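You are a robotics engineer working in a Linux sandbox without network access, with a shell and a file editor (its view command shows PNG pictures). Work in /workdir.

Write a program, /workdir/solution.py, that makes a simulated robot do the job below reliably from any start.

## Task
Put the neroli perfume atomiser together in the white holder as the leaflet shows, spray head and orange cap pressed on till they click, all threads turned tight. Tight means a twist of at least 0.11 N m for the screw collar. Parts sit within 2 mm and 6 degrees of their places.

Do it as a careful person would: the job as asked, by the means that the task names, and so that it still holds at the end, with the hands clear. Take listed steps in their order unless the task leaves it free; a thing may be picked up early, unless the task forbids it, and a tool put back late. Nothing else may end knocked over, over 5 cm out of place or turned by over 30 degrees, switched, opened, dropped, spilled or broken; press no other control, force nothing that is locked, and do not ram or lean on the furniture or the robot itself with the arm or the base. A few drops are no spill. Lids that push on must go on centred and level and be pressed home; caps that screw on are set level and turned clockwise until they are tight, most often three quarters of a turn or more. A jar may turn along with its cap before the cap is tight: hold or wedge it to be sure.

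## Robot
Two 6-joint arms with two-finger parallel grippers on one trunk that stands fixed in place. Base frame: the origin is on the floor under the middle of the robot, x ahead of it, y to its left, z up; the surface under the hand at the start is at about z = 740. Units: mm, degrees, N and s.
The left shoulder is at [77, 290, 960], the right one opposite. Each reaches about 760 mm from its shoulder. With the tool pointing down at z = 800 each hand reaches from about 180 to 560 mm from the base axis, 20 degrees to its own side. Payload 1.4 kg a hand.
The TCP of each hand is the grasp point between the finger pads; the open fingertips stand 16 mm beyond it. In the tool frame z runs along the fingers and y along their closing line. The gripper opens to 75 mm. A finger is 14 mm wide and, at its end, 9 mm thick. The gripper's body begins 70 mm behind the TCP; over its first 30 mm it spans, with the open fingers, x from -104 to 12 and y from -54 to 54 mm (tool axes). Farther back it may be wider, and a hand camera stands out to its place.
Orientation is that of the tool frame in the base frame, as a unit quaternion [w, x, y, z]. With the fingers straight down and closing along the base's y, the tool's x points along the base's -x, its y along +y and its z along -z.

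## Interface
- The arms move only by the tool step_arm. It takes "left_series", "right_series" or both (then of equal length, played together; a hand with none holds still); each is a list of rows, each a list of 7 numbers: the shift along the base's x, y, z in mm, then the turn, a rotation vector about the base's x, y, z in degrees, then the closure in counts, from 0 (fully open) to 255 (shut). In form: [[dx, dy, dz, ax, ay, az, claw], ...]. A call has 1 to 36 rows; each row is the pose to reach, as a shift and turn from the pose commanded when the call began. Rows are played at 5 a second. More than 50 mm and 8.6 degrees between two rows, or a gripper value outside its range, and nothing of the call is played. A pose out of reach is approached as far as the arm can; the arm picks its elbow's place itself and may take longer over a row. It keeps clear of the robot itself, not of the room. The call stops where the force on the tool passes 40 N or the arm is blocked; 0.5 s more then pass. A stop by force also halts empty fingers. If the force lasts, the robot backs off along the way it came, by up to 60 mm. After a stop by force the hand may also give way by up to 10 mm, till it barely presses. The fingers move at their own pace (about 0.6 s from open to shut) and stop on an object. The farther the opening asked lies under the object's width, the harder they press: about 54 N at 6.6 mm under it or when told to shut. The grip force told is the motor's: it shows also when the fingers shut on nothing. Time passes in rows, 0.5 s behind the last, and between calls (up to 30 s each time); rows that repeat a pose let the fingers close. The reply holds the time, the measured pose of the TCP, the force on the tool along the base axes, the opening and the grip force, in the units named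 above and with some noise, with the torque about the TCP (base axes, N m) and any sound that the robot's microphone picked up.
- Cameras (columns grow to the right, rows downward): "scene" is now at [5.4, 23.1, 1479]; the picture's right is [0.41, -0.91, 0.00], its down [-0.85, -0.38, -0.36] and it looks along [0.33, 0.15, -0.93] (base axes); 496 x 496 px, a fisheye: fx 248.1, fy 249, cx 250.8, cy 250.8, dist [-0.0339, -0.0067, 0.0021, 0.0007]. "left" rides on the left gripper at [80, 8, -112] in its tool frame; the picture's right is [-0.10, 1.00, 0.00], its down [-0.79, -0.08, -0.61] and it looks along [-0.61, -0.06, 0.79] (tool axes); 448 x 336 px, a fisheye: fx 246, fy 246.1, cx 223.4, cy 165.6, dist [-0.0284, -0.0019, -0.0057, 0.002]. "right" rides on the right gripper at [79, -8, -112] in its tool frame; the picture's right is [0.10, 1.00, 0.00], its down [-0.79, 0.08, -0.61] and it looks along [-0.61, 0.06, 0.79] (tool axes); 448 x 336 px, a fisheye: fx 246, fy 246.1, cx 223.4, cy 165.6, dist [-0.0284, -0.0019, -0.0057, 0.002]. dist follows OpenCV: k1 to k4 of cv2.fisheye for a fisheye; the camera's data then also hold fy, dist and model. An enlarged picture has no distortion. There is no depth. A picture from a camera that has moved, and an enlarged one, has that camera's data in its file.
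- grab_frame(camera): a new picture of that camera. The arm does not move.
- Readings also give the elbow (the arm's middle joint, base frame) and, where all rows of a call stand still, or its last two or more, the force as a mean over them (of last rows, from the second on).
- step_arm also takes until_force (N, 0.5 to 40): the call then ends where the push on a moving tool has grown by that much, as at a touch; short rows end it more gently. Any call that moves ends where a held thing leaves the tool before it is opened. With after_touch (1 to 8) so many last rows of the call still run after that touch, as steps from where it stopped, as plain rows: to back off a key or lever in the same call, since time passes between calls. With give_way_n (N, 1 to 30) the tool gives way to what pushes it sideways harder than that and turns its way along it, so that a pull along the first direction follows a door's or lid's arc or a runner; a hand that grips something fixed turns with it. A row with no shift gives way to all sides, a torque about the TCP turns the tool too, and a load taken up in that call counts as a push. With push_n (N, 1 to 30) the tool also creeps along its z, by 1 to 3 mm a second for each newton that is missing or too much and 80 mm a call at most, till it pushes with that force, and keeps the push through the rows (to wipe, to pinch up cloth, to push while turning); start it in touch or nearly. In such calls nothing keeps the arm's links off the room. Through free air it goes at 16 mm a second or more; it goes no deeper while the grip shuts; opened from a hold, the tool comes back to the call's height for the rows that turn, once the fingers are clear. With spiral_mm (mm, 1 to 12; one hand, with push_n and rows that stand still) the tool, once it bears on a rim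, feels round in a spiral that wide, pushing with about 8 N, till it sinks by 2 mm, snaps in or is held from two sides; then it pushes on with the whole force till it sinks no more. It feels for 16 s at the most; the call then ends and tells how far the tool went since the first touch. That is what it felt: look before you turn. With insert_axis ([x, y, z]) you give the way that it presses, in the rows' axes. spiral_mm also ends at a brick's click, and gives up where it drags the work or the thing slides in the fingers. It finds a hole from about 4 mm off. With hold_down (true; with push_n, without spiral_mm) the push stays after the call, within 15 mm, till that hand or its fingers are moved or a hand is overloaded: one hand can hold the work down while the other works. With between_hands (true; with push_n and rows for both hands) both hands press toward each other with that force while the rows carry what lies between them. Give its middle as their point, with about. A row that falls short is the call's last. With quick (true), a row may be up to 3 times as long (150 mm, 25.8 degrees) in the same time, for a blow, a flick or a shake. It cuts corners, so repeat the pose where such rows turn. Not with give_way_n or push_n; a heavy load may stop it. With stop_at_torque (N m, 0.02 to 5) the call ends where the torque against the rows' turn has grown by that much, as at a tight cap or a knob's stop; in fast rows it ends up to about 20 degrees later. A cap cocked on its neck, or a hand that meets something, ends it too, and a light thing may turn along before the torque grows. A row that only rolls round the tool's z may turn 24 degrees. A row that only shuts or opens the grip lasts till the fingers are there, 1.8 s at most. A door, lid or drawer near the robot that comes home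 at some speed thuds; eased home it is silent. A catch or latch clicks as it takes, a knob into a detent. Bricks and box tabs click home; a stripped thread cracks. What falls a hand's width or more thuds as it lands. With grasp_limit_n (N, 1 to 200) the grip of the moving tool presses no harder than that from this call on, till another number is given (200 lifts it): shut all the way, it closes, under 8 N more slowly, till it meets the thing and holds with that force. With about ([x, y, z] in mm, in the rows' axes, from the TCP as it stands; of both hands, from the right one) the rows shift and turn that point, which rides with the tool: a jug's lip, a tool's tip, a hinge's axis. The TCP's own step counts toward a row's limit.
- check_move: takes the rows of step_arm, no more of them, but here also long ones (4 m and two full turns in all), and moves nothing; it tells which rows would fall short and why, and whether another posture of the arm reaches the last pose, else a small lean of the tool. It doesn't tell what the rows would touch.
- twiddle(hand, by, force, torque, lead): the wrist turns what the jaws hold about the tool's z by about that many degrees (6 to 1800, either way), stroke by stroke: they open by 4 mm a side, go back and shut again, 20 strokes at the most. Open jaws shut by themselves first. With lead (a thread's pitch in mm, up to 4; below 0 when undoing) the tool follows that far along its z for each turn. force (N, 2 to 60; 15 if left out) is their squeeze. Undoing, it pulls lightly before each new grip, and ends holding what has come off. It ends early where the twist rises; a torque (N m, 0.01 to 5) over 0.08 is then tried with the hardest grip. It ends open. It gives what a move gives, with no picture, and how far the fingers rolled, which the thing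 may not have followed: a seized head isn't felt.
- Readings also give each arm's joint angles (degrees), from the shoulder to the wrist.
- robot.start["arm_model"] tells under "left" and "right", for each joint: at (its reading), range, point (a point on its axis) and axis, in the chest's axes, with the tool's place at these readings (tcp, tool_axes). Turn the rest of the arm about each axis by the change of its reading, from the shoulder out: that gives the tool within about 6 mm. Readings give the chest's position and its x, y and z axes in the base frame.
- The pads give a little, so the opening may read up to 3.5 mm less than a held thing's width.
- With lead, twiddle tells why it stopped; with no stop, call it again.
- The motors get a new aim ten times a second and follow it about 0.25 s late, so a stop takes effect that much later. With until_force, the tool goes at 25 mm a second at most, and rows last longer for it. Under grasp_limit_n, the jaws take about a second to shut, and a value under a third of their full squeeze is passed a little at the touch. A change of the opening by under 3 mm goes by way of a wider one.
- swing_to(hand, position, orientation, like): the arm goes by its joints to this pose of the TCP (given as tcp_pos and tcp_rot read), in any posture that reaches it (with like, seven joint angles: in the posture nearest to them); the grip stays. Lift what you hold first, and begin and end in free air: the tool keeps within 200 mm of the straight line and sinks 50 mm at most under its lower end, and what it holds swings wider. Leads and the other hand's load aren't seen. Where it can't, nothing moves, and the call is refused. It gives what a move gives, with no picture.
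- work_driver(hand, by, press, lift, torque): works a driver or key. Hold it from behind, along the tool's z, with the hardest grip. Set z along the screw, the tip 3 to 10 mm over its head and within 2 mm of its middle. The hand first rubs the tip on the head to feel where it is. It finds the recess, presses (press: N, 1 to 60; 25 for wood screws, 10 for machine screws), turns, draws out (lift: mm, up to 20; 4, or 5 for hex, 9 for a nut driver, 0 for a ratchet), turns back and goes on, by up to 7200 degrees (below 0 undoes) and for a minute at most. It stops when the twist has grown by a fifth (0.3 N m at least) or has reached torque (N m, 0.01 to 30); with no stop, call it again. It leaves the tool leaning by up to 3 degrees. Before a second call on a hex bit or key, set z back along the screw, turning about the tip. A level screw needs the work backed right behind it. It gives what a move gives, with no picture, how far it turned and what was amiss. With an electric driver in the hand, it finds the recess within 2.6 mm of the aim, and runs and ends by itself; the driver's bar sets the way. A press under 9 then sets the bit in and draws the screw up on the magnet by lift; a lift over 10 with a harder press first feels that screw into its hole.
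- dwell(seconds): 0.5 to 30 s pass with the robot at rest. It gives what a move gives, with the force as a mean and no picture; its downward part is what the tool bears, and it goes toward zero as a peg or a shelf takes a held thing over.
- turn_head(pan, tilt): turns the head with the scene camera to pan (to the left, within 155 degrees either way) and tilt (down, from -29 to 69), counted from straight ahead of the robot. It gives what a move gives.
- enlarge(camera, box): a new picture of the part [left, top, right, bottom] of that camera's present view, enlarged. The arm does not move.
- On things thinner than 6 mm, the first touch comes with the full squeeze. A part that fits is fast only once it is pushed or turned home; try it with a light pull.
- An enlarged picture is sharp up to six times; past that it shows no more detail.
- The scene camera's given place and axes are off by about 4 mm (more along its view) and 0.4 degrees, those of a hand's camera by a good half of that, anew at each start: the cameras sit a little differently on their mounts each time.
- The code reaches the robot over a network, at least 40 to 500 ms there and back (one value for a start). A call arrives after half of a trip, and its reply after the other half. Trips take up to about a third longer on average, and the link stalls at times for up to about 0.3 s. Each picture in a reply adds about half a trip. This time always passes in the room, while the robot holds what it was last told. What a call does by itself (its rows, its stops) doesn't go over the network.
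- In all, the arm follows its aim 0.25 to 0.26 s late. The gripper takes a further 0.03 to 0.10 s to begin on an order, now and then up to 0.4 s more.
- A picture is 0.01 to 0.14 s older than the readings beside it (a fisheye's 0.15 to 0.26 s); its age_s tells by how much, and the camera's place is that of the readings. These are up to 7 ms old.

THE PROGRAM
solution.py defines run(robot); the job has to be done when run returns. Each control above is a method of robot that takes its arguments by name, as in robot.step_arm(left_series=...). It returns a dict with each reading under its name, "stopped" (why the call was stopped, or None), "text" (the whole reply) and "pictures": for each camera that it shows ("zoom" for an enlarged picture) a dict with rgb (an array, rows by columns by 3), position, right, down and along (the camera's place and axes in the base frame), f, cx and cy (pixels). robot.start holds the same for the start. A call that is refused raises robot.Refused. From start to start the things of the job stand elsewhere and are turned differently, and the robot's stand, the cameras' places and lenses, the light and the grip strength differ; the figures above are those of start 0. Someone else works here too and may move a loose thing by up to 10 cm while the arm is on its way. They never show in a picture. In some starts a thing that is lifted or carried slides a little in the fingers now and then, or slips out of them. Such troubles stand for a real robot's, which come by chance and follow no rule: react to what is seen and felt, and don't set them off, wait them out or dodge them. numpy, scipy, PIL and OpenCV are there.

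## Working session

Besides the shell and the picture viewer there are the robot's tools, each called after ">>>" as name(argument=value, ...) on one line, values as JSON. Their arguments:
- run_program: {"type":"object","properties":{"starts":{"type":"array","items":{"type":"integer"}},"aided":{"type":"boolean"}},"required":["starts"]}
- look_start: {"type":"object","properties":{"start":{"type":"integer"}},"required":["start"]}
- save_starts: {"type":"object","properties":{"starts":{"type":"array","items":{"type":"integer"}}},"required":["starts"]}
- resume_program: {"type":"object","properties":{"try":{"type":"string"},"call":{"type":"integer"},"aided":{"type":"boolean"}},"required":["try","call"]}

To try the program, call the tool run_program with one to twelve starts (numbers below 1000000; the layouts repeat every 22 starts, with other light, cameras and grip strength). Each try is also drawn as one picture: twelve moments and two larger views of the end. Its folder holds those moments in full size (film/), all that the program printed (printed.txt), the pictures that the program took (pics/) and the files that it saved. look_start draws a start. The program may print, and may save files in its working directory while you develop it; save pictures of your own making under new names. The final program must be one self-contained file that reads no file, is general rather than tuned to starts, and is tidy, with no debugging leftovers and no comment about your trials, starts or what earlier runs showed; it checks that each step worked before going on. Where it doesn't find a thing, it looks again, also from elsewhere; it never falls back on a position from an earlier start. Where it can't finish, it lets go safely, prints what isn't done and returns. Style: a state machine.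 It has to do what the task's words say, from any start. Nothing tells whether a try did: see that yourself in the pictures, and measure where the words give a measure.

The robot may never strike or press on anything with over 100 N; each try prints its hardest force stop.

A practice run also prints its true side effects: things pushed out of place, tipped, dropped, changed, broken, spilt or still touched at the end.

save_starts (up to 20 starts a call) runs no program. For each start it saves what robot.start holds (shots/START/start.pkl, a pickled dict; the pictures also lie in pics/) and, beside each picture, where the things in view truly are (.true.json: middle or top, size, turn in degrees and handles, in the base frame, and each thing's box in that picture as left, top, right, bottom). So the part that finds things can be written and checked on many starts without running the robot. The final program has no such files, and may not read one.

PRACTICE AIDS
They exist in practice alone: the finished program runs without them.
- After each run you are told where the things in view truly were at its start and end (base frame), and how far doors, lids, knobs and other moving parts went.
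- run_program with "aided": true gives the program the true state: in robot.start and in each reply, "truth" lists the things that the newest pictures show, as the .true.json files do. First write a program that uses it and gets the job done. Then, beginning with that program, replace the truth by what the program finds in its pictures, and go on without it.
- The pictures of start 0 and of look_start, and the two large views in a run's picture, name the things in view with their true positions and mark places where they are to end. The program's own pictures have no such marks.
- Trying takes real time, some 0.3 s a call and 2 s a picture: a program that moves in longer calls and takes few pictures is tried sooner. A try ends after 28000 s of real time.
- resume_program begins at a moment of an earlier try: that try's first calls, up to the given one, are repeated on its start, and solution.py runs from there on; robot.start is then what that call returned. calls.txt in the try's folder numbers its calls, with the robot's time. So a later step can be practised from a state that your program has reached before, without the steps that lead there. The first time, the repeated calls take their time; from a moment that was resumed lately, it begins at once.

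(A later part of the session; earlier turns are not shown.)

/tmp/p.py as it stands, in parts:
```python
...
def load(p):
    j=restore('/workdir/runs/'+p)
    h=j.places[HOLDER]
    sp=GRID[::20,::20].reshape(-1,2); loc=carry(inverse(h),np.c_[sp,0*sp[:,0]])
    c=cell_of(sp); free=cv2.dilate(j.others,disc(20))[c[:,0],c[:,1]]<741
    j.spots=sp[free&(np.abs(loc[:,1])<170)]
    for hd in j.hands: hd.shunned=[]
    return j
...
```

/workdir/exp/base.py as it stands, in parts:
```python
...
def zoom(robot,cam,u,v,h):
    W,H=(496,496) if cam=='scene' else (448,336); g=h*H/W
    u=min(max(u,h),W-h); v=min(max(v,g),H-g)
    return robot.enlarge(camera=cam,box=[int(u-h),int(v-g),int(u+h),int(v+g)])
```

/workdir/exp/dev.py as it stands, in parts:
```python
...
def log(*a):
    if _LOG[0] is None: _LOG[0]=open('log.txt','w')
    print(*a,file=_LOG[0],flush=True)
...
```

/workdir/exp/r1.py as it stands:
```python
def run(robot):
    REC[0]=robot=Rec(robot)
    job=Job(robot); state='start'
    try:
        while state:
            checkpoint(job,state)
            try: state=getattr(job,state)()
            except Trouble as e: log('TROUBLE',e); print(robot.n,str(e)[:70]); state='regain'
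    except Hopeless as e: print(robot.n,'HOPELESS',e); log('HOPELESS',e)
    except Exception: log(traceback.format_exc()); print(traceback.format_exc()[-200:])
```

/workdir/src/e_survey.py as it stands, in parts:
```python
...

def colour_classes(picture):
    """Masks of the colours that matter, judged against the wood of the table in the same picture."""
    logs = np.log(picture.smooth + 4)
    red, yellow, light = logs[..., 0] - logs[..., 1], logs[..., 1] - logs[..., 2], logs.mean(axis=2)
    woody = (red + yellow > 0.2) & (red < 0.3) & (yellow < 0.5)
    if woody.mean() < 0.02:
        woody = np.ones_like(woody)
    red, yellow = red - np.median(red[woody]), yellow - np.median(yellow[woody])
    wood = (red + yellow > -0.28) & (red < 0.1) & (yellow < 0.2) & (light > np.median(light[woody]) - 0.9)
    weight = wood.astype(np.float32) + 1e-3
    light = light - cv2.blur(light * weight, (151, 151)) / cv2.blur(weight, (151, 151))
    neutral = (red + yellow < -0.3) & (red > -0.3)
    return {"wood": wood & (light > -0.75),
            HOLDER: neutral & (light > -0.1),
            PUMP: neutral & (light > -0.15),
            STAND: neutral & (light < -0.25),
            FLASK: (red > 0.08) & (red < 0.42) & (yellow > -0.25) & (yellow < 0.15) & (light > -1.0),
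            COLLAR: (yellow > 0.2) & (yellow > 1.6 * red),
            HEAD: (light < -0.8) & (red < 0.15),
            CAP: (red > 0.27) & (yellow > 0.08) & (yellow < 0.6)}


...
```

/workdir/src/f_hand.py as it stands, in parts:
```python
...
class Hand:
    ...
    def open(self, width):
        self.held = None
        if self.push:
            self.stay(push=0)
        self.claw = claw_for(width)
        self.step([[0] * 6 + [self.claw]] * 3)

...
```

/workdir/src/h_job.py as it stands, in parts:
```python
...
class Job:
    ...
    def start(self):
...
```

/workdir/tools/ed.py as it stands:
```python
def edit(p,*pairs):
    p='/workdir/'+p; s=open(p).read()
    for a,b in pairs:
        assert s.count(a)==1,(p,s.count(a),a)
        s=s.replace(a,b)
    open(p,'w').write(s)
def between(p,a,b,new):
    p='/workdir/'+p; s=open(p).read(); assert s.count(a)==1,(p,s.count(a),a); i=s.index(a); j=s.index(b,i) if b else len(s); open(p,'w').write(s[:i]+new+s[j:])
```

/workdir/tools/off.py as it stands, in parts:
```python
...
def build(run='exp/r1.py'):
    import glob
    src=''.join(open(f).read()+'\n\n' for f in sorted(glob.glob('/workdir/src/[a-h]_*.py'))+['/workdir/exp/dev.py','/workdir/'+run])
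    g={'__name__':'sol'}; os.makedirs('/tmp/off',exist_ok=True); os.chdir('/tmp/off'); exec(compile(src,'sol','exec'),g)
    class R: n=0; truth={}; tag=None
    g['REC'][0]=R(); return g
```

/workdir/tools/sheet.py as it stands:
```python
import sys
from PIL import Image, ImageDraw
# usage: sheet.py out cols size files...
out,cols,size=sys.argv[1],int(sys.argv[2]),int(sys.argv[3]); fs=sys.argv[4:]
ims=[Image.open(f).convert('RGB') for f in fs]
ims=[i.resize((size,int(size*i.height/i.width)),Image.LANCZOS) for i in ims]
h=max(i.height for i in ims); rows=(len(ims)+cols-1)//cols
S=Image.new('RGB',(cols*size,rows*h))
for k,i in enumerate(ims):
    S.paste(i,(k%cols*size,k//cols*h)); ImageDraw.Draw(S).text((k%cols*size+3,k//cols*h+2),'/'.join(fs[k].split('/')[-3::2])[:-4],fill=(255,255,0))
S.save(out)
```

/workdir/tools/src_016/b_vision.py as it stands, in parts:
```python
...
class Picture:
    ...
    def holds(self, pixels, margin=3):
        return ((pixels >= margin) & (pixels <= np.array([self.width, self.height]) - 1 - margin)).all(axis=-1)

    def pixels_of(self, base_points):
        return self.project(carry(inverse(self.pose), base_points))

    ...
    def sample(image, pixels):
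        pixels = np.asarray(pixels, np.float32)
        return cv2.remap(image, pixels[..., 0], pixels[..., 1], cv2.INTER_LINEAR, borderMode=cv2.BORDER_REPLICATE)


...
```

```bash
cd /workdir; cat exp/dev.py; cat tools/st.py; cat tools/lg.sh; cat tools/fits.py; cat tools/off.py; tools/py tools/st.py 017
```

```text
# ======================= dev overlay (never in the final program)
import pickle, io, time, traceback, os
np.set_printoptions(precision=1,suppress=True,linewidth=200)
_LOG=[None]; T0=time.time()
def log(*a):
    if _LOG[0] is None: _LOG[0]=open('log.txt','w')
    print(*a,file=_LOG[0],flush=True)
class Rec:
    def __init__(s,robot,n=0):
        s.r=robot; s.start=robot.start; s.Refused=robot.Refused; s.n=n; s.f=open('rec.pkl','wb'); s.tag=None; s.truth={}
        s.put('start',{},robot.start)
    def put(s,name,kw,r):
        d={k:v for k,v in r.items() if k!='pictures'}
        d['pictures']={c:{k:v for k,v in p.items() if k!='rgb'} for c,p in r.get('pictures',{}).items()}
        for t in r.get('truth',[]) or []: s.truth[t['name']]=t
        pickle.dump(dict(n=s.n,name=name,kw=kw,r=d,tag=s.tag),s.f); s.f.flush()
        if name in('step_arm','twiddle','dwell'):
            for h in('left','right'):
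                if h+'_series' in kw or kw.get('hand')==h:
                    rows=kw.get(h+'_series',[[]]); o={k:v for k,v in kw.items() if 'series' not in k}
                    extra=[l for l in r['text'].split('\n') if not l.startswith(('left_','right_','chest','clock','head pan')) and 'joints allow' not in l and 'stops so far' not in l]
                    log(f"  {s.n} {h[0]} {len(rows)}x{np.array(rows[-1])} {o or ''} -> {np.array(r[h+'_tcp_pos'])} F{np.array(r[h+'_contact_force'])} T{r[h+'_torque']} w{r[h+'_width']} g{r[h+'_grip_force']}",*extra)
    def __getattr__(s,name):
        def f(**kw):
            s.n+=1
            r=getattr(s.r,name)(**kw); s.put(name,kw,r); return r
        return f
REC=[None]
def overlay(P,shape,frame,blockers,text,name):
    im=(255*(P.rgb/255.)**0.7).astype(np.uint8); sc=1.5
    im=cv2.resize(im,None,fx=sc,fy=sc,interpolation=cv2.INTER_CUBIC)
    for u,v in visible_edges(P,shape,frame,blockers,spacing=5)[1]: cv2.circle(im,(int(((u+.5)*sc-.5)*16),int(((v+.5)*sc-.5)*16)),14,(0,255,0),-1,cv2.LINE_AA,4)
    if P.width==448: im=im[::-1,::-1].copy()
    cv2.putText(im,text,(3,20),0,.7,(255,255,0),2,cv2.LINE_AA)
    k=0
    while os.path.exists(f'ov_{REC[0].n:03d}_{k}.jpg'): k+=1
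    cv2.imwrite(f'ov_{REC[0].n:03d}_{k}.jpg',im[:,:,::-1])
_best_fit=best_fit
def best_fit(picture,thing,frame,spread,window,blockers,*a,**k):
    fit=_best_fit(picture,thing,frame,spread,window,blockers,*a,**k)
    d=twist_of(inverse(frame)@fit.frame)
    log(f'  {REC[0].n} fit {thing.name} s={fit.support:.2f} n={fit.count} d={d} sig={np.sqrt(np.diag(spread))} f={picture.focal[0]:.0f} dist={np.linalg.norm(frame[:3,3]):.0f}')
    overlay(picture,thing.shape,fit.frame,blockers,f'{REC[0].n} {thing.name} {fit.support:.2f}',thing.name)
    with open('fits.pkl','ab') as f: _Pk(f).dump(dict(n=REC[0].n,thing=thing.name,frame=frame,fit=fit.frame,support=fit.support,spread=spread,window=window,tag=REC[0].tag,
        pic=dict(rgb=picture.rgb.astype(np.uint8),position=picture.pose[:3,3],right=picture.pose[:3,0],down=picture.pose[:3,1],along=picture.pose[:3,2],f=picture.focal[0],cx=picture.centre[0],cy=picture.centre[1]),blockers=blockers))
    return fit
def _names():
    d={}
    for k,v in globals().items():
        if isinstance(v,Thing): d[id(v)]=k; d[id(v.shape)]=k+'.shape'
        elif isinstance(v,type) and v.__module__==Thing.__module__: d[id(v)]=k
    for s in(-1,1): d[id(FINGER_SOLIDS[s])]=f'FINGER_SOLIDS[{s}]'
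    d[id(REC[0])]='REC[0]'
    return d
class _Pk(pickle.Pickler):
    def __init__(s,f): super().__init__(f); s.names=_names()
    def persistent_id(s,o): return s.names.get(id(o))
class _Un(pickle.Unpickler):
    def persistent_load(s,p): return eval(p,globals())
def checkpoint(job,state):
    import gzip
    log(f'== {REC[0].n} {state} {job.part.name if job.todo else 0} t={time.time()-T0:.0f}'); REC[0].tag=state
    with gzip.open(f'ck_{REC[0].n:03d}_{state}.pk','wb',1) as f: _Pk(f).dump(job)
def restore(path):
    import gzip
    return _Un(gzip.open(path,'rb')).load()
NAMES={FLASK:'neroli flask',PUMP:'spray pump',COLLAR:'screw collar',HEAD:'spray head',CAP:'perfume overcap',STAND:'pump holder'}
_locate=locate
def locate(picture,thing,middle,known,*a,**k):
    place,worth=_locate(picture,thing,middle,known,*a,**k)
    t=REC[0].truth.get(NAMES.get(thing))
    log(f'  {REC[0].n} locate {thing.name} at {middle[:2]} ->',None if place is None else (place[:2,3],round(heading(place[:3,0]))),f'{worth:.2f}',t and (t['centre'],t['yaw'],t['tilt']))
    with open('locs.pkl','ab') as f: _Pk(f).dump(dict(n=REC[0].n,thing=thing,middle=middle,known=known,place=place,worth=worth,truth=t,args=a,
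        pic=dict(rgb=picture.rgb.astype(np.uint8),position=picture.pose[:3,3],right=picture.pose[:3,0],down=picture.pose[:3,1],along=picture.pose[:3,2],f=picture.focal[0],cx=picture.centre[0],cy=picture.centre[1])))
    return place,worth
import sys,glob,re
for d in sorted(sum((glob.glob(f'/workdir/runs/{k}_start*') for k in sys.argv[1:]),[]),key=lambda s:(s.split('_start')[0],int(s.split('_start')[1]))):
    out=[];cur=None
    for l in open(d+'/log.txt'):
        l=re.sub(r'np.float64\(([-0-9.]{1,6})[0-9]*\)',r'\1',l)
        m=re.match(r'== (\d+) (\w+) (.*) t=',l)
        if m:
            part=m.group(3).split()[-1]
            if part!=cur: cur=part; out.append(' | '+part+':')
            s=m.group(2)
            if s in('insert','search','set_down','put_aside'): out.append({'insert':'i','search':'S','set_down':'D','put_aside':'A'}[s])
        elif l.startswith('plan ('):
            m=re.match(r"plan \(([\d.]+), '(\w)\w+', Grip\(yaw=[^,]*, lean=([-\d]+)",l)
            if m: out.append(f' {m.group(2)}{m.group(3)}'+(f'(c{float(m.group(1)):.0f})' if float(m.group(1))>15 else ''))
        elif l.startswith('TROUBLE'): out.append('!')
    print(d.split('/')[-1][:3],d.split('start')[-1],''.join(out).replace(' | 0:',''))
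#!/bin/bash
# lg.sh run [from] [to] : compact log
d=$(ls -d /workdir/runs/$1* | head -1)
awk -v a=${2:-0} -v b=${3:-99999} '{ if ($1 ~ /^[0-9]+$/) n=$1; else if ($1=="==") n=$2; if (n>=a && n<=b) print }' $d/log.txt | sed -E "s/np.float64\(([-0-9.]{1,6})[0-9]*\)/\1/g; s/ +/ /g; s/\[ /[/g; s/ \]/]/g; s/'until_force'/uf/; s/; the commanded pose is now the measured one//; s/([0-9]\.[0-9]{2})[0-9]+/\1/g"
from cal import *
import pickle
class U(pickle.Unpickler):
    def __init__(s,f,g): super().__init__(f); s.g=g
    def persistent_load(s,p): return eval(p,s.g)
def fits(k,g=None):
    f=open(rundir(k)+'/fits.pkl','rb'); out=[]
    while True:
        try: out.append(U(f,g or G).load())
        except EOFError: return out
def locs(k,g=None):
    f=open(rundir(k)+'/locs.pkl','rb'); out=[]
    while True:
        try: out.append(U(f,g or G).load())
        except EOFError: return out
# offline: load a dev build + checkpoint
import numpy as np, os, sys
def build(run='exp/r1.py'):
    import glob
    src=''.join(open(f).read()+'\n\n' for f in sorted(glob.glob('/workdir/src/[a-h]_*.py'))+['/workdir/exp/dev.py','/workdir/'+run])
    g={'__name__':'sol'}; os.makedirs('/tmp/off',exist_ok=True); os.chdir('/tmp/off'); exec(compile(src,'sol','exec'),g)
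    class R: n=0; truth={}; tag=None
    g['REC'][0]=R(); return g
017 2  | flask: r22i | pump: r35i | collar: r51(c160) | stand:D | collar: r51(c31)D r22i | head: r29i | cap: r22i
017 14  | flask: r22i | pump: r22i | collar: r15ii | head: r8!i | cap: r22i
017 17  | flask: r35i | pump: l35i | collar: l35i | head: l29(c42) | stand:D | head: l45(c18)D l29i | cap: r35i
017 19  | flask: r15i | pump: r29iiiii | collar: r15! r15iiii | head: r51(c19)D r15i | cap: r22i
017 22  | flask: l35i | pump: l29iii | collar: l35i | head: r29i | cap: r29ii
017 25  | flask: r15i | pump: r22iiii | collar: r8i | head: r22i | cap: r22i
017 26  | flask: r22i | pump: l29i | collar: r22i | head: l29ii | cap: r15(c16)! r29i
017 27  | flask: r15i | pump: r29ii | collar: r15! r15i | head: r22i | cap: r15i
017 28  | flask: r15i | pump: r29iiii | collar: r15i | head: r15i | cap: r15ii
017 34  | flask:
```

```bash
cd /workdir; sed -n 285,318p src/f_hand.py; tools/lg.sh 017_start34 | tail -30; ls runs/017_start34/pics
```

```text
        self.learn(slope, before, twist_of(inverse(frame) @ fit.frame), fit.information)
        picture.pose = self.tool @ self.mount
        return right_way_round(picture, thing, picture.pose @ fit.frame) if fallen else picture.pose @ fit.frame

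    def look_at_held(self, places, picture=None):
        """Measure how the held thing sits in the fingers, where it may have slid; whether it was seen there."""
        frame = inverse(self.mount) @ self.grip
        spread = adjoint(self.grip) @ variances(2.5, 0.8, 3, 1.2, 4, 1.2) @ adjoint(self.grip).T
        fits = []
        for scale in (1, 3):
            picture = picture or self.picture(carry(frame, self.held.corners()), 6 * scale)
            fits.append(best_fit(picture, self.held, frame, spread * scale ** 2, 7 * scale, self.blockers(places, self.held)))
            best, picture = max(fits, key=lambda fit: fit.support), None
            if best.support > 0.55:
                break
        if best.support > 0.45:
            self.grip = self.mount @ best.frame
        return best.support > 0.45


def best_fit(picture, thing, frame, spread, window, blockers):
    """Search for the thing around a pose with this covariance and fit it there; more widely if that goes badly."""
    prior, fits = near(frame, spread), []
    shows = np.array([1, 1, bool(thing.period)])
    sizes, axes = np.linalg.eigh(spread[3:, 3:] * np.outer(shows, shows))
    for sigmas, count, reaches in ((2.5, 3, (6, 4, 3, 2, 2)), (4.5, 6, (12, 8, 5, 3, 2, 2))):
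        steps = int(min(sigmas * np.sqrt(sizes[-1]), 90) / 3)
        frames = [frame @ about(thing.middle, turn(3 * step * axes[:, -1])) for step in range(-steps, steps + 1)]
        starts = [frame] + search_shape(picture, thing.shape, frames, window, blockers, count=count, blur=2.5)
        fits += [fit_shape([picture], thing.shape, start, prior, blockers, reaches) for start in starts]
        best = max(fits, key=lambda fit: fit.support - 0.005 * np.square(prior(fit.frame)).sum())
        if best.support > 0.62:
            break
    return best
== 0 start flask t=0
 1 l 8x[-33.3 -62.3 60.7 -0.7 -0.8 34. 0.] -> [222. 409.4 1019.8] F[-0.4 0.4 -0.2] T[0.01, -0.02, -0.04] w75.0 g0.0
 2 r 14x[-85.5 -274.9 57.3 -0.4 -0. -34.2 0.] -> [221.6 -409.9 1019.2] F[0.6 0.2 0.3] T[-0.03, -0.04, 0.01] w75.2 g0.1
== 8 start flask t=20
== 14 start flask t=35
HOPELESS 2 tries to find the holder for the flask failed
000_left.json
000_left.png
000_right.json
000_right.png
000_scene.json
000_scene.png
005_zoom.json
005_zoom.png
007_zoom.json
007_zoom.png
010_zoom.json
010_zoom.png
012_zoom.json
012_zoom.png
015_zoom.json
015_zoom.png
017_zoom.json
017_zoom.png
020_zoom.json
020_zoom.png
022_zoom.json
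022_zoom.png
024_zoom.json
024_zoom.png
```

```bash
cd /workdir; ls runs/017_start34/pics/*.png; tools/py tools/sheet.py /tmp/a.png 4 400 runs/017_start34/pics/000_scene.png runs/017_start34/pics/005_zoom.png runs/017_start34/pics/007_zoom.png runs/017_start34/pics/010_zoom.png
```

```text
runs/017_start34/pics/000_left.png
runs/017_start34/pics/000_right.png
runs/017_start34/pics/000_scene.png
runs/017_start34/pics/005_zoom.png
runs/017_start34/pics/007_zoom.png
runs/017_start34/pics/010_zoom.png
runs/017_start34/pics/012_zoom.png
runs/017_start34/pics/015_zoom.png
runs/017_start34/pics/017_zoom.png
runs/017_start34/pics/020_zoom.png
runs/017_start34/pics/022_zoom.png
runs/017_start34/pics/024_zoom.png
```

View /tmp/a.png

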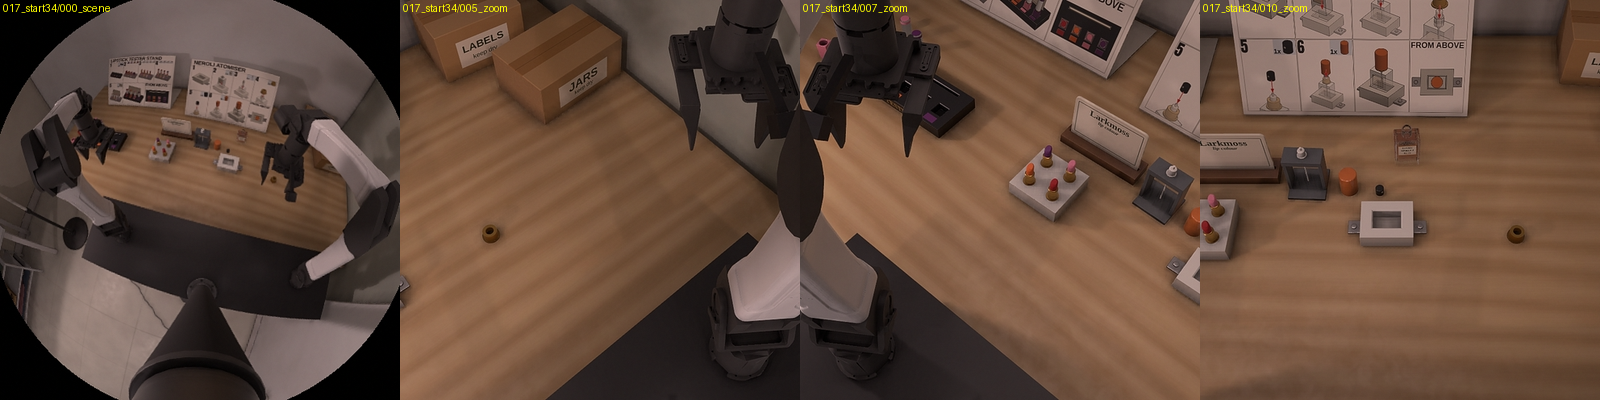

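```bash
cd /workdir; cat > /tmp/t1.py <<'E'
import off, json, numpy as np, cv2
from PIL import Image
g=off.build()
def pic(path):
    d=json.load(open(path.replace('.png','.json'))); d['rgb']=np.array(Image.open(path).convert('RGB')); return g['Picture'](d)
P=pic('/workdir/runs/017_start34/pics/010_zoom.png')
logs=np.log(P.smooth+4); red,yel,light=logs[...,0]-logs[...,1],logs[...,1]-logs[...,2],logs.mean(2)
print(P.width)
s=P.width/400
for name,(u,v) in dict(wood=(250,300),wood2=(300,170),holder=(187,207),holder2=(165,225),leaflet=(215,90),stand=(115,155),lip=(25,230)).items():
    u,v=int(u*s),int(v*s); print(name,P.smooth[v,u],red[v,u].round(3),yel[v,u].round(3),light[v,u].round(2))
woody=(red+yel>.2)&(red<.3)&(yel<.5); print(woody.mean(),np.median(red[woody]),np.median(yel[woody]))
E
tools/py /tmp/t1.py; ls shots | head -50; ls runs | sed 's/_start.*//' | uniq -c
```

```text
496
wood [119.6  84.5  60.5] 0.334 0.316 4.49
wood2 [115.9  81.6  55.7] 0.337 0.36 4.44
holder [164.8 139.9 133.2] 0.16 0.048 5.01
holder2 [167.4 141.6 135.5] 0.163 0.043 5.02
leaflet [161.2 132.3 123.2] 0.193 0.069 4.96
stand [66.8 59.3 60. ] 0.112 -0.012 4.19
lip [118.8 101.   96.3] 0.157 0.046 4.69
0.30045606789802287 0.1840415 0.08007145
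0
1
10
11
12
13
14
15
16
17
18
19
2
3
4
5
6
7
8
9
      1 002
      1 003
      1 004
      1 005
     10 006
      1 007
      1 008
      1 009
      1 010
      1 011
      1 012
      2 013
      8 014
     10 015
     10 016
     10 017
```

>>> save_starts(starts=[1001,1002,1003,1004,1005,1006,1007,1008,1009,1012,1013,1014,1015,1016,1017,1018,1019,1020,1021,1022])

```text
shots/1001: start.pkl, pics/000_scene.true.json, pics/000_right.true.json, pics/000_left.true.json
shots/1002: start.pkl, pics/000_scene.true.json, pics/000_right.true.json, pics/000_left.true.json
shots/1003: start.pkl, pics/000_scene.true.json, pics/000_right.true.json, pics/000_left.true.json
shots/1004: start.pkl, pics/000_scene.true.json, pics/000_right.true.json, pics/000_left.true.json
shots/1005: start.pkl, pics/000_scene.true.json, pics/000_right.true.json, pics/000_left.true.json
shots/1006: start.pkl, pics/000_scene.true.json, pics/000_right.true.json, pics/000_left.true.json
shots/1007: start.pkl, pics/000_scene.true.json, pics/000_right.true.json, pics/000_left.true.json
shots/1008: start.pkl, pics/000_scene.true.json, pics/000_right.true.json, pics/000_left.true.json
shots/1009: start.pkl, pics/000_scene.true.json, pics/000_right.true.json, pics/000_left.true.json
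shots/1012: start.pkl, pics/000_scene.true.json, pics/000_right.true.json, pics/000_left.true.json
shots/1013: start.pkl, pics/000_scene.true.json, pics/000_right.true.json, pics/000_left.true.json
shots/1014: start.pkl, pics/000_scene.true.json, pics/000_right.true.json, pics/000_left.true.json
shots/1015: start.pkl, pics/000_scene.true.json, pics/000_right.true.json, pics/000_left.true.json
shots/1016: start.pkl, pics/000_scene.true.json, pics/000_right.true.json, pics/000_left.true.json
shots/1017: start.pkl, pics/000_scene.true.json, pics/000_right.true.json, pics/000_left.true.json
shots/1018: start.pkl, pics/000_scene.true.json, pics/000_right.true.json, pics/000_left.true.json
shots/1019: start.pkl, pics/000_scene.true.json, pics/000_right.true.json, pics/000_left.true.json
shots/1020: start.pkl, pics/000_scene.true.json, pics/000_right.true.json, pics/000_left.true.json
shots/1021: start.pkl, pics/000_scene.true.json, pics/000_right.true.json, pics/000_left.true.json
shots/1022: start.pkl, pics/000_scene.true.json, pics/000_right.true.json, pics/000_left.true.json
```

>>> save_starts(starts=[1023,1024,1025,1026,1027,1028,1029,1030,1031,1034,1035,1036,1037,1038,1039,1040,1041,1042,1043,1044])

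```text
shots/1023: start.pkl, pics/000_scene.true.json, pics/000_right.true.json, pics/000_left.true.json
shots/1024: start.pkl, pics/000_scene.true.json, pics/000_right.true.json, pics/000_left.true.json
shots/1025: start.pkl, pics/000_scene.true.json, pics/000_right.true.json, pics/000_left.true.json
shots/1026: start.pkl, pics/000_scene.true.json, pics/000_right.true.json, pics/000_left.true.json
shots/1027: start.pkl, pics/000_scene.true.json, pics/000_right.true.json, pics/000_left.true.json
shots/1028: start.pkl, pics/000_scene.true.json, pics/000_right.true.json, pics/000_left.true.json
shots/1029: start.pkl, pics/000_scene.true.json, pics/000_right.true.json, pics/000_left.true.json
shots/1030: start.pkl, pics/000_scene.true.json, pics/000_right.true.json, pics/000_left.true.json
shots/1031: start.pkl, pics/000_scene.true.json, pics/000_right.true.json, pics/000_left.true.json
shots/1034: start.pkl, pics/000_scene.true.json, pics/000_right.true.json, pics/000_left.true.json
shots/1035: start.pkl, pics/000_scene.true.json, pics/000_right.true.json, pics/000_left.true.json
shots/1036: start.pkl, pics/000_scene.true.json, pics/000_right.true.json, pics/000_left.true.json
shots/1037: start.pkl, pics/000_scene.true.json, pics/000_right.true.json, pics/000_left.true.json
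shots/1038: start.pkl, pics/000_scene.true.json, pics/000_right.true.json, pics/000_left.true.json
shots/1039: start.pkl, pics/000_scene.true.json, pics/000_right.true.json, pics/000_left.true.json
shots/1040: start.pkl, pics/000_scene.true.json, pics/000_right.true.json, pics/000_left.true.json
shots/1041: start.pkl, pics/000_scene.true.json, pics/000_right.true.json, pics/000_left.true.json
shots/1042: start.pkl, pics/000_scene.true.json, pics/000_right.true.json, pics/000_left.true.json
shots/1043: start.pkl, pics/000_scene.true.json, pics/000_right.true.json, pics/000_left.true.json
shots/1044: start.pkl, pics/000_scene.true.json, pics/000_right.true.json, pics/000_left.true.json
```

```bash
cd /workdir; cat > /tmp/t2.py <<'E'
import off, json, numpy as np, cv2, pickle, glob
g=off.build(); Pic=g['Picture']
ims=[]; rows=[]
for d in sorted(glob.glob('/workdir/shots/*'),key=lambda s:int(s.split('/')[-1])):
    s=pickle.load(open(d+'/start.pkl','rb')); out=[]
    for cam in('scene','left','right'):
        P=Pic(s['pictures'][cam])
        logs=np.log(P.smooth+4); red,yel,light=logs[...,0]-logs[...,1],logs[...,1]-logs[...,2],logs.mean(2)
        # table points
        pts=np.array([(x,y,740) for x in range(230,600,10) for y in range(-500,500,10)],float)
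        px=P.pixels_of(pts); z=g['carry'](g['inverse'](P.pose),pts)[:,2]; px=px[P.holds(px)&(z>0)].round().astype(int)
        r,y,l=(a[px[:,1],px[:,0]] for a in(red,yel,light)); k=(r+y>np.percentile(r+y,50))&(l>3.5)
        out+= [np.median(r[k]),np.median(y[k]),np.median(l[k])] if k.sum()>10 else [np.nan]*3
    rows.append(out)
    if int(d.split('/')[-1])>1000: ims.append(cv2.resize(np.array(s['pictures']['scene']['rgb'])[60:330,60:440],(200,142),interpolation=cv2.INTER_AREA))
np.set_printoptions(precision=2,suppress=True,linewidth=200)
rows=np.array(rows); print(np.nanpercentile(rows,[0,5,50,95,100],axis=0))
cv2.imwrite('/tmp/a.png',np.vstack([np.hstack(ims[i:i+8]) for i in range(0,40,8)])[:,:,::-1])
E
tools/py /tmp/t2.py
```

```text
[[0.05 0.16 4.39 0.05 0.18 4.41 0.05 0.12 4.38]
 [0.1  0.18 4.47 0.08 0.19 4.5  0.08 0.15 4.42]
 [0.13 0.24 4.72 0.14 0.26 4.73 0.14 0.26 4.74]
 [0.18 0.31 4.93 0.2  0.31 5.   0.2  0.32 4.95]
 [0.21 0.35 5.07 0.22 0.4  5.06 0.23 0.45 5.07]]
```

View /tmp/a.png

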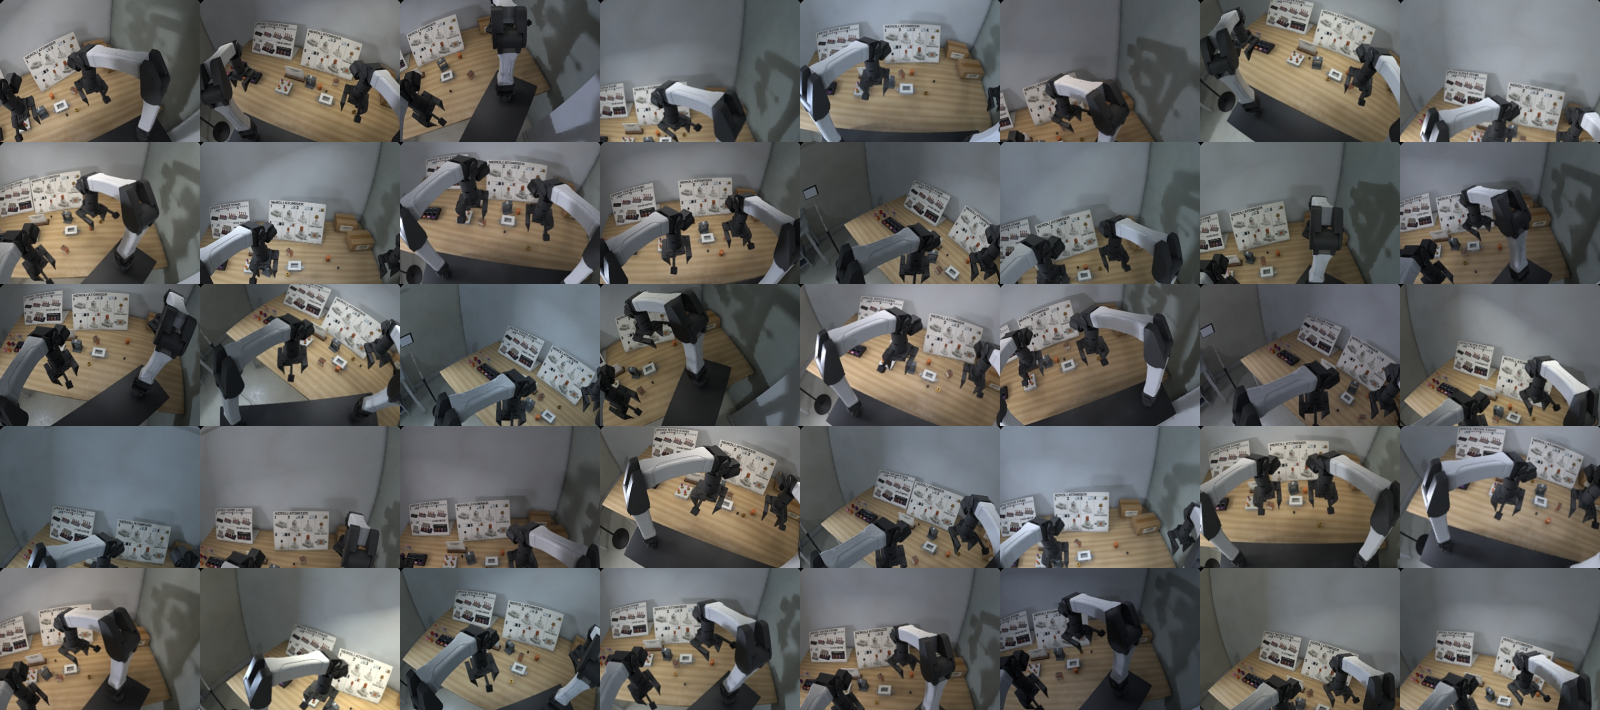

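```bash
cd /workdir; cp -r src tools/src_017; cat > /tmp/e.py <<'E'
from ed import *
edit('src/e_survey.py',('''def colour_classes(picture):
''','''def wood_pixels(red, yellow):
    """The pixels of the commonest tint; warm tints count more than those of grey and white things."""
    weights = np.exp(5 * np.minimum(red + yellow, 0.8))
    counts, steps, _ = np.histogram2d(red.ravel(), yellow.ravel(), 60, [(-0.3, 0.9)] * 2, weights=weights.ravel())
    row, column = np.unravel_index(cv2.GaussianBlur(counts, (0, 0), 3).argmax(), counts.shape)
    distance = np.hypot(red - steps[row], yellow - steps[column])
    return distance < distance.min() + 0.15


def colour_classes(picture):
'''),('''    woody = (red + yellow > 0.2) & (red < 0.3) & (yellow < 0.5)
    if woody.mean() < 0.02:
        woody = np.ones_like(woody)
''','''    woody = wood_pixels(red, yellow)
'''))
E
tools/py /tmp/e.py; cat > /tmp/t3.py <<'E'
import off, json, numpy as np, cv2, glob, random
from PIL import Image
g=off.build()
np.set_printoptions(precision=2,suppress=True,linewidth=200)
def ref(rgb,old=False):
    logs=np.log(cv2.GaussianBlur(rgb.astype(np.float32),(0,0),.8)+4); red,yel=logs[...,0]-logs[...,1],logs[...,1]-logs[...,2]
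    w=((red+yel>.2)&(red<.3)&(yel<.5)) if old else g['wood_pixels'](red,yel)
    return np.array([np.median(red[w]),np.median(yel[w])])
import pickle
from fits import *
bad=[];n=0;D=[]
for d in sorted(glob.glob('/workdir/runs/01[67]_start*')):
    k=d.split('/')[-1]
    ps=[]
    for f in sorted(glob.glob(d+'/pics/*zoom.png')):
        j=json.load(open(f.replace('.png','.json')))
        if j['position'][2]>1400: ps.append(f)
    ps=ps[:3]+random.sample(ps[3:],min(8,len(ps)-3))
    for f in ps:
        im=np.array(Image.open(f).convert('RGB')).astype(float); a,b=ref(im,True),ref(im); n+=1
        D.append(b-a)
        if np.abs(a-b).max()>.04: bad.append((f[14:],a,b))
        for gain in((1.22,1,.85),(.87,1,1.18),(1.15,1,1.12),(.9,1,.85)):
            c=ref(np.clip(im*gain*.8,0,255)); e=b+np.log([gain[0],1/gain[2]])*.96
            if np.abs(c-e).max()>.05: bad.append((f[14:],gain,c,e))
print(n,np.median(D,0),np.std(D,0),len(bad)); [print(*b) for b in bad[:20]]
E
tools/py /tmp/t3.py
```

```text
218 [-0.  0.] [0.03 0.04] 9
017_start34/pics/005_zoom.png [0.19 0.1 ] [0.33 0.32]
017_start34/pics/007_zoom.png [0.21 0.09] [0.32 0.29]
017_start34/pics/010_zoom.png [0.18 0.08] [0.32 0.31]
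017_start34/pics/015_zoom.png [0.21 0.08] [0.32 0.29]
017_start34/pics/012_zoom.png [0.19 0.09] [0.33 0.33]
017_start34/pics/024_zoom.png [0.18 0.08] [0.32 0.31]
017_start34/pics/020_zoom.png [0.19 0.1 ] [0.33 0.33]
017_start34/pics/022_zoom.png [0.21 0.08] [0.32 0.29]
017_start34/pics/017_zoom.png [0.18 0.08] [0.32 0.31]
```

```bash
cd /workdir; for d in runs/01[4-7]_start*; do grep -B4 -H "TROUBLE.*slip" $d/log.txt | cut -c1-230 | sed 's/runs.//; s/.log.txt//'; done | head -50; tools/lg.sh 017_start14 | grep -B8 -A22 "TROUBLE" | cut -c1-200
```

```text
014_start4-== 45 carry flask t=109
014_start4-  46 r 3x[  1.1   2.   21.1   0.6  -0.4  -0.  255. ]  -> [343.2 130.4 801.1] F[ 0.7  0.3 -2.1] T[-0.01, -0.01, -0.04] w43.6 g29.8
014_start4-  47 r 2x[ -1.7  -3.5  26.2  -0.7   0.4  -0.  255. ]  -> [343.1 128.8 830.4] F[ 2.1  3.3 -1.8] T[0.01, 0.03, -0.02] w43.6 g29.8
014_start4-  48 r 8x[ 129.8 -153.4    1.5    1.1   -0.8  -22.1  255. ]  -> [470.2 -15.7 838.2] F[-0.3 -0.8  1.2] T[0.03, 0.01, 0.05] w0.0 g0.1 stopped in row 8 (right hand): the held thing left the tool; the commanded
014_start4:TROUBLE the flask slipped in the fingers
015_start10-  314 fit orange cap s=0.72 n=324 d=[-0.5  0.3  1.1 -0.4 -0.1 -0. ] sig=[2.5 2.7 2.8 3.1 2.8 1.2] f=922 dist=154
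015_start10-== 314 carry orange cap t=804
015_start10-  315 r 3x[  3.5  -1.5  17.4  -0.5  -0.3   0.  255. ]  -> [ 347.4 -547.   776.1] F[-0.7 -1.2 -0.5] T[-0.01, -0.03, 0.01] w28.9 g32.1
015_start10-  316 r 10x[ -0.6   1.7 129.1   0.    0.    0.1 255. ]  -> [ 347.3 -547.3  907. ] F[-0.3 -0.2 -0.6] T[-0.05, -0.01, -0.01] w29.3 g0.0 heard: thud
015_start10:TROUBLE the orange cap slipped in the fingers
015_start2-  39 r 3x[  0.   0.   0.   0.   0.   0. 255.] {'grasp_limit_n': 35} -> [ 510.7 -246.3  789. ] F[-0.1 -0.5  0.5] T[0.02, -0.02, -0.02] w43.3 g31.2
015_start2-  40 fit flask s=0.85 n=438 d=[ 0.3 -0.3  0.9  0.3 -0.4  0.4] sig=[1.3 4.2 2.9 4.  1.2 1.2] f=553 dist=165
015_start2-== 40 carry flask t=126
015_start2-  41 r 3x[  3.4   0.2  18.8   0.   -0.5   0.  255. ]  -> [ 507.8 -246.8  795.5] F[-0.3  0.1 -0.3] T[0.0, -0.02, 0.0] w44.6 g0.4
015_start2:TROUBLE the flask slipped in the fingers
015_start7-== 308 carry orange cap t=812
015_start7-  309 r 3x[  3.3  -2.9  18.9  -0.6  -0.7   0.1 255. ]  -> [ 386.2 -549.7  787.2] F[-0.1  0.3 -0.8] T[0.0, 0.04, -0.02] w29.1 g36.0
015_start7-  310 r 9x[  0.9   0.9 111.8  -0.1  -0.1   0.1 255. ]  -> [ 388.5 -549.5  899.6] F[-1.   0.6 -1.2] T[-0.02, -0.02, 0.0] w29.1 g35.2
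015_start7-  311 r 19x[ 35.2 235.3   0.8  -0.2   1.1  32.9 255. ]  -> [ 428.7 -397.7  903.7] F[-0.9  0.2 -0.2] T[-0.03, 0.01, -0.04] w0.0 g22.4 heard: thud stopped in row 13 (right hand): the held thing left the tool;
015_start7:TROUBLE the orange cap slipped in the fingers
016_start10-  313 fit orange cap s=0.81 n=337 d=[-0.3 -0.   0.8 -1.5 -0.7 -0. ] sig=[2.5 2.7 2.8 3.1 2.8 1.2] f=910 dist=152
016_start10-  314 r 3x[  4.8  -3.2  18.   -0.6  -0.4   0.1 255. ]  -> [ 351.1 -552.4  775.3] F[-0.3 -0.2 -1.2] T[-0.02, -0.01, 0.01] w28.7 g32.4
016_start10-== 314 carry orange cap t=832
016_start10-  315 r 11x[ -2.1   2.5 142.7   0.1   0.1   0.1 255. ]  -> [ 351.2 -548.8  918.6] F[ 0.2 -0.7  0.9] T[0.0, 0.01, -0.03] w0.3 g41.6 heard: thud stopped in row 11 (right hand): the held thing left the tool; 
016_start10:TROUBLE the orange cap slipped in the fingers
== 280 grasp spray head t=967
 281 r 2x[-0.8 -0.6 -6.5 -0.1 0.1 -0.2 159.8] {uf: 12} -> [496.6 -317.7 775.] F[0.1 0.3 1.3] T[0.01, 0.03, 0.01] w28.1 g0.0
 282 r 2x[-0.1 0.3 -6.5 0. -0. 0. 159.8] {uf: 12} -> [496.1 -317.2 768.5] F[-0.2 0.2 0.5] T[0.02, 0.02, -0.01] w28.1 g0.0
 283 r 2x[1.1 -0.1 -5.8 0. -0.2 -0. 159.8] {uf: 12} -> [496.7 -316.5 759.3] F[2.7 -0.8 -0.9] T[-0.02, 0.03, 0.02] w28.1 g0.0
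at grasp [0.9 0.2 1.7 -0. -0.1 -0.2]
 284 r 3x[0. 0. 0. 0. 0. 0. 255.] {'grasp_limit_n': 40} -> [495.5 -317.5 759.2] F[-2.2 -0.4 0.3] T[-0.01, 0.0, -0.03] w12.8 g35.9
 285 fit spray head s=0.00 n=0 d=[0. 0. 0. 0. 0. 0.] sig=[2.2 1.9 3. 2.7 3.2 1.2] f=1330 dist=153
 286 fit spray head s=0.00 n=0 d=[0. 0. 0. 0. 0. 0.] sig=[6.7 5.8 9. 8.2 9.5 3.6] f=1083 dist=153
TROUBLE the spray head isn't seen in the fingers
== 286 regain spray head t=987
 287 r 2x[-1.2 -0.2 -3.3 -0.2 0.2 0.1 255.] -> [496.1 -317.2 758.6] F[0. 0. 2.] T[0.0, -0.03, 0.04] w12.8 g36.0
 288 r 2x[2.6 -0.1 15.2 -0.1 -0.6 -0. 255.] -> [494.6 -316.9 765.6] F[-0.7 0.8 0.3] T[-0.02, -0.02, 0.03] w12.8 g35.4
 289 r 5x[0.8 -0.4 22.1 -0. -0.1 0. 255.] -> [496.1 -317.2 788.2] F[-1.2 0. 0.1] T[0.01, 0.01, 0.03] w12.8 g35.5
== 289 carry spray head t=999
 290 r 8x[-0.9 -0.2 106.3 0. 0. 0. 255.] -> [496.2 -317.4 893.5] F[0.1 -0.3 -0.1] T[0.01, -0.01, 0.02] w12.8 g35.7
 291 r 10x[-40.8 39.4 -2.1 -1.2 -0.5 44.2 255.] -> [456.3 -279.8 894.8] F[1.1 -0.3 0.6] T[0.02, 0.01, -0.01] w12.8 g36.0
 292 r 2x[-0.8 -0. -19.7 0.1 0.6 0.2 255.] -> [456.6 -279.2 880.2] F[0.2 -0.4 0.9] T[0.04, 0.02, -0.03] w12.8 g35.3
 293 fit white holder s=0.81 n=519 d=[0.4 1. -0.2 0.1 -0. 0.1] sig=[1.5 1.5 1.3 0.3 0.3 0.3] f=706 dist=234
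 294 fit spray head s=0.88 n=116 d=[-0.6 0.3 1.4 2.1 2.6 0.] sig=[2.2 1.9 3. 2.7 3.2 1.2] f=1315 dist=153
 294 fit pump s=0.61 n=164 d=[0.3 0.5 0.2 -0.1 0.1 -0.] sig=[0.7 0.7 0.5 0.3 0.3 0.2] f=1315 dist=180
== 294 insert spray head t=1044
 295 r 2x[0.2 1.7 -5. 0.3 -3.8 0.1 255.] -> [455.3 -277.7 870.6] F[1.7 0. 0.8] T[0.03, 0.01, 0.04] w12.8 g35.5
 296 fit white holder s=0.81 n=520 d=[0.1 0. 0.1 -0. -0. 0.] sig=[0.7 0.7 0.7 0.2 0.3 0.2] f=673 dist=222
 297 fit spray head s=0.90 n=116 d=[0.1 -0.2 -0.3 -0.1 0.3 0.] sig=[2.2 1.9 3. 2.7 3.2 1.2] f=1322 dist=152
 297 fit pump s=0.55 n=84 d=[-0.1 -0.1 -0.2 -0. -0. 0.] sig=[0.7 0.6 0.5 0.3 0.3 0.2] f=1322 dist=170
hover [0.3 0.5 84.4 -0.1 0.3 -0.9]
 298 r 1x[-0.8 -1.8 -4.2 0.3 0.1 -0.5 255.] -> [456.2 -278.3 868.9] F[0.3 0.3 0.5] T[0.0, 0.05, -0.02] w12.8 g35.8
 299 r 1x[-1. 0.7 -5.1 -0. 0.3 0.3 255.] {uf: 12} -> [455.3 -278. 865.9] F[1. -0.5 2.4] T[0.04, 0.05, 0.02] w12.8 g36.0
 300 r 1x[-0.2 -0.3 -3.6 0. 0.1 -0.2 255.] {uf: 12} -> [455.5 -278.7 865.5] F[-0.7 0.4 2.5] T[-0.01, 0.04, -0.02] w12.8 g35.6
 301 r 1x[-2.7 0. -4.2 -0.1 0.8 0. 255.] {uf: 12} -> [455. -277.6 864.2] F[-1.8 0.3 3.5] T[0.02, -0.01, 0.07] w12.8 g35.4
 302 r 1x[3.4 -0.6 3. 0.1 -0.9 -0.1 255.] {uf: 12} -> [455.2 -279.4 864.2] F[-2. -0.2 2.7] T[0.0, 0.03, -0.02] w12.8 g35.5
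```

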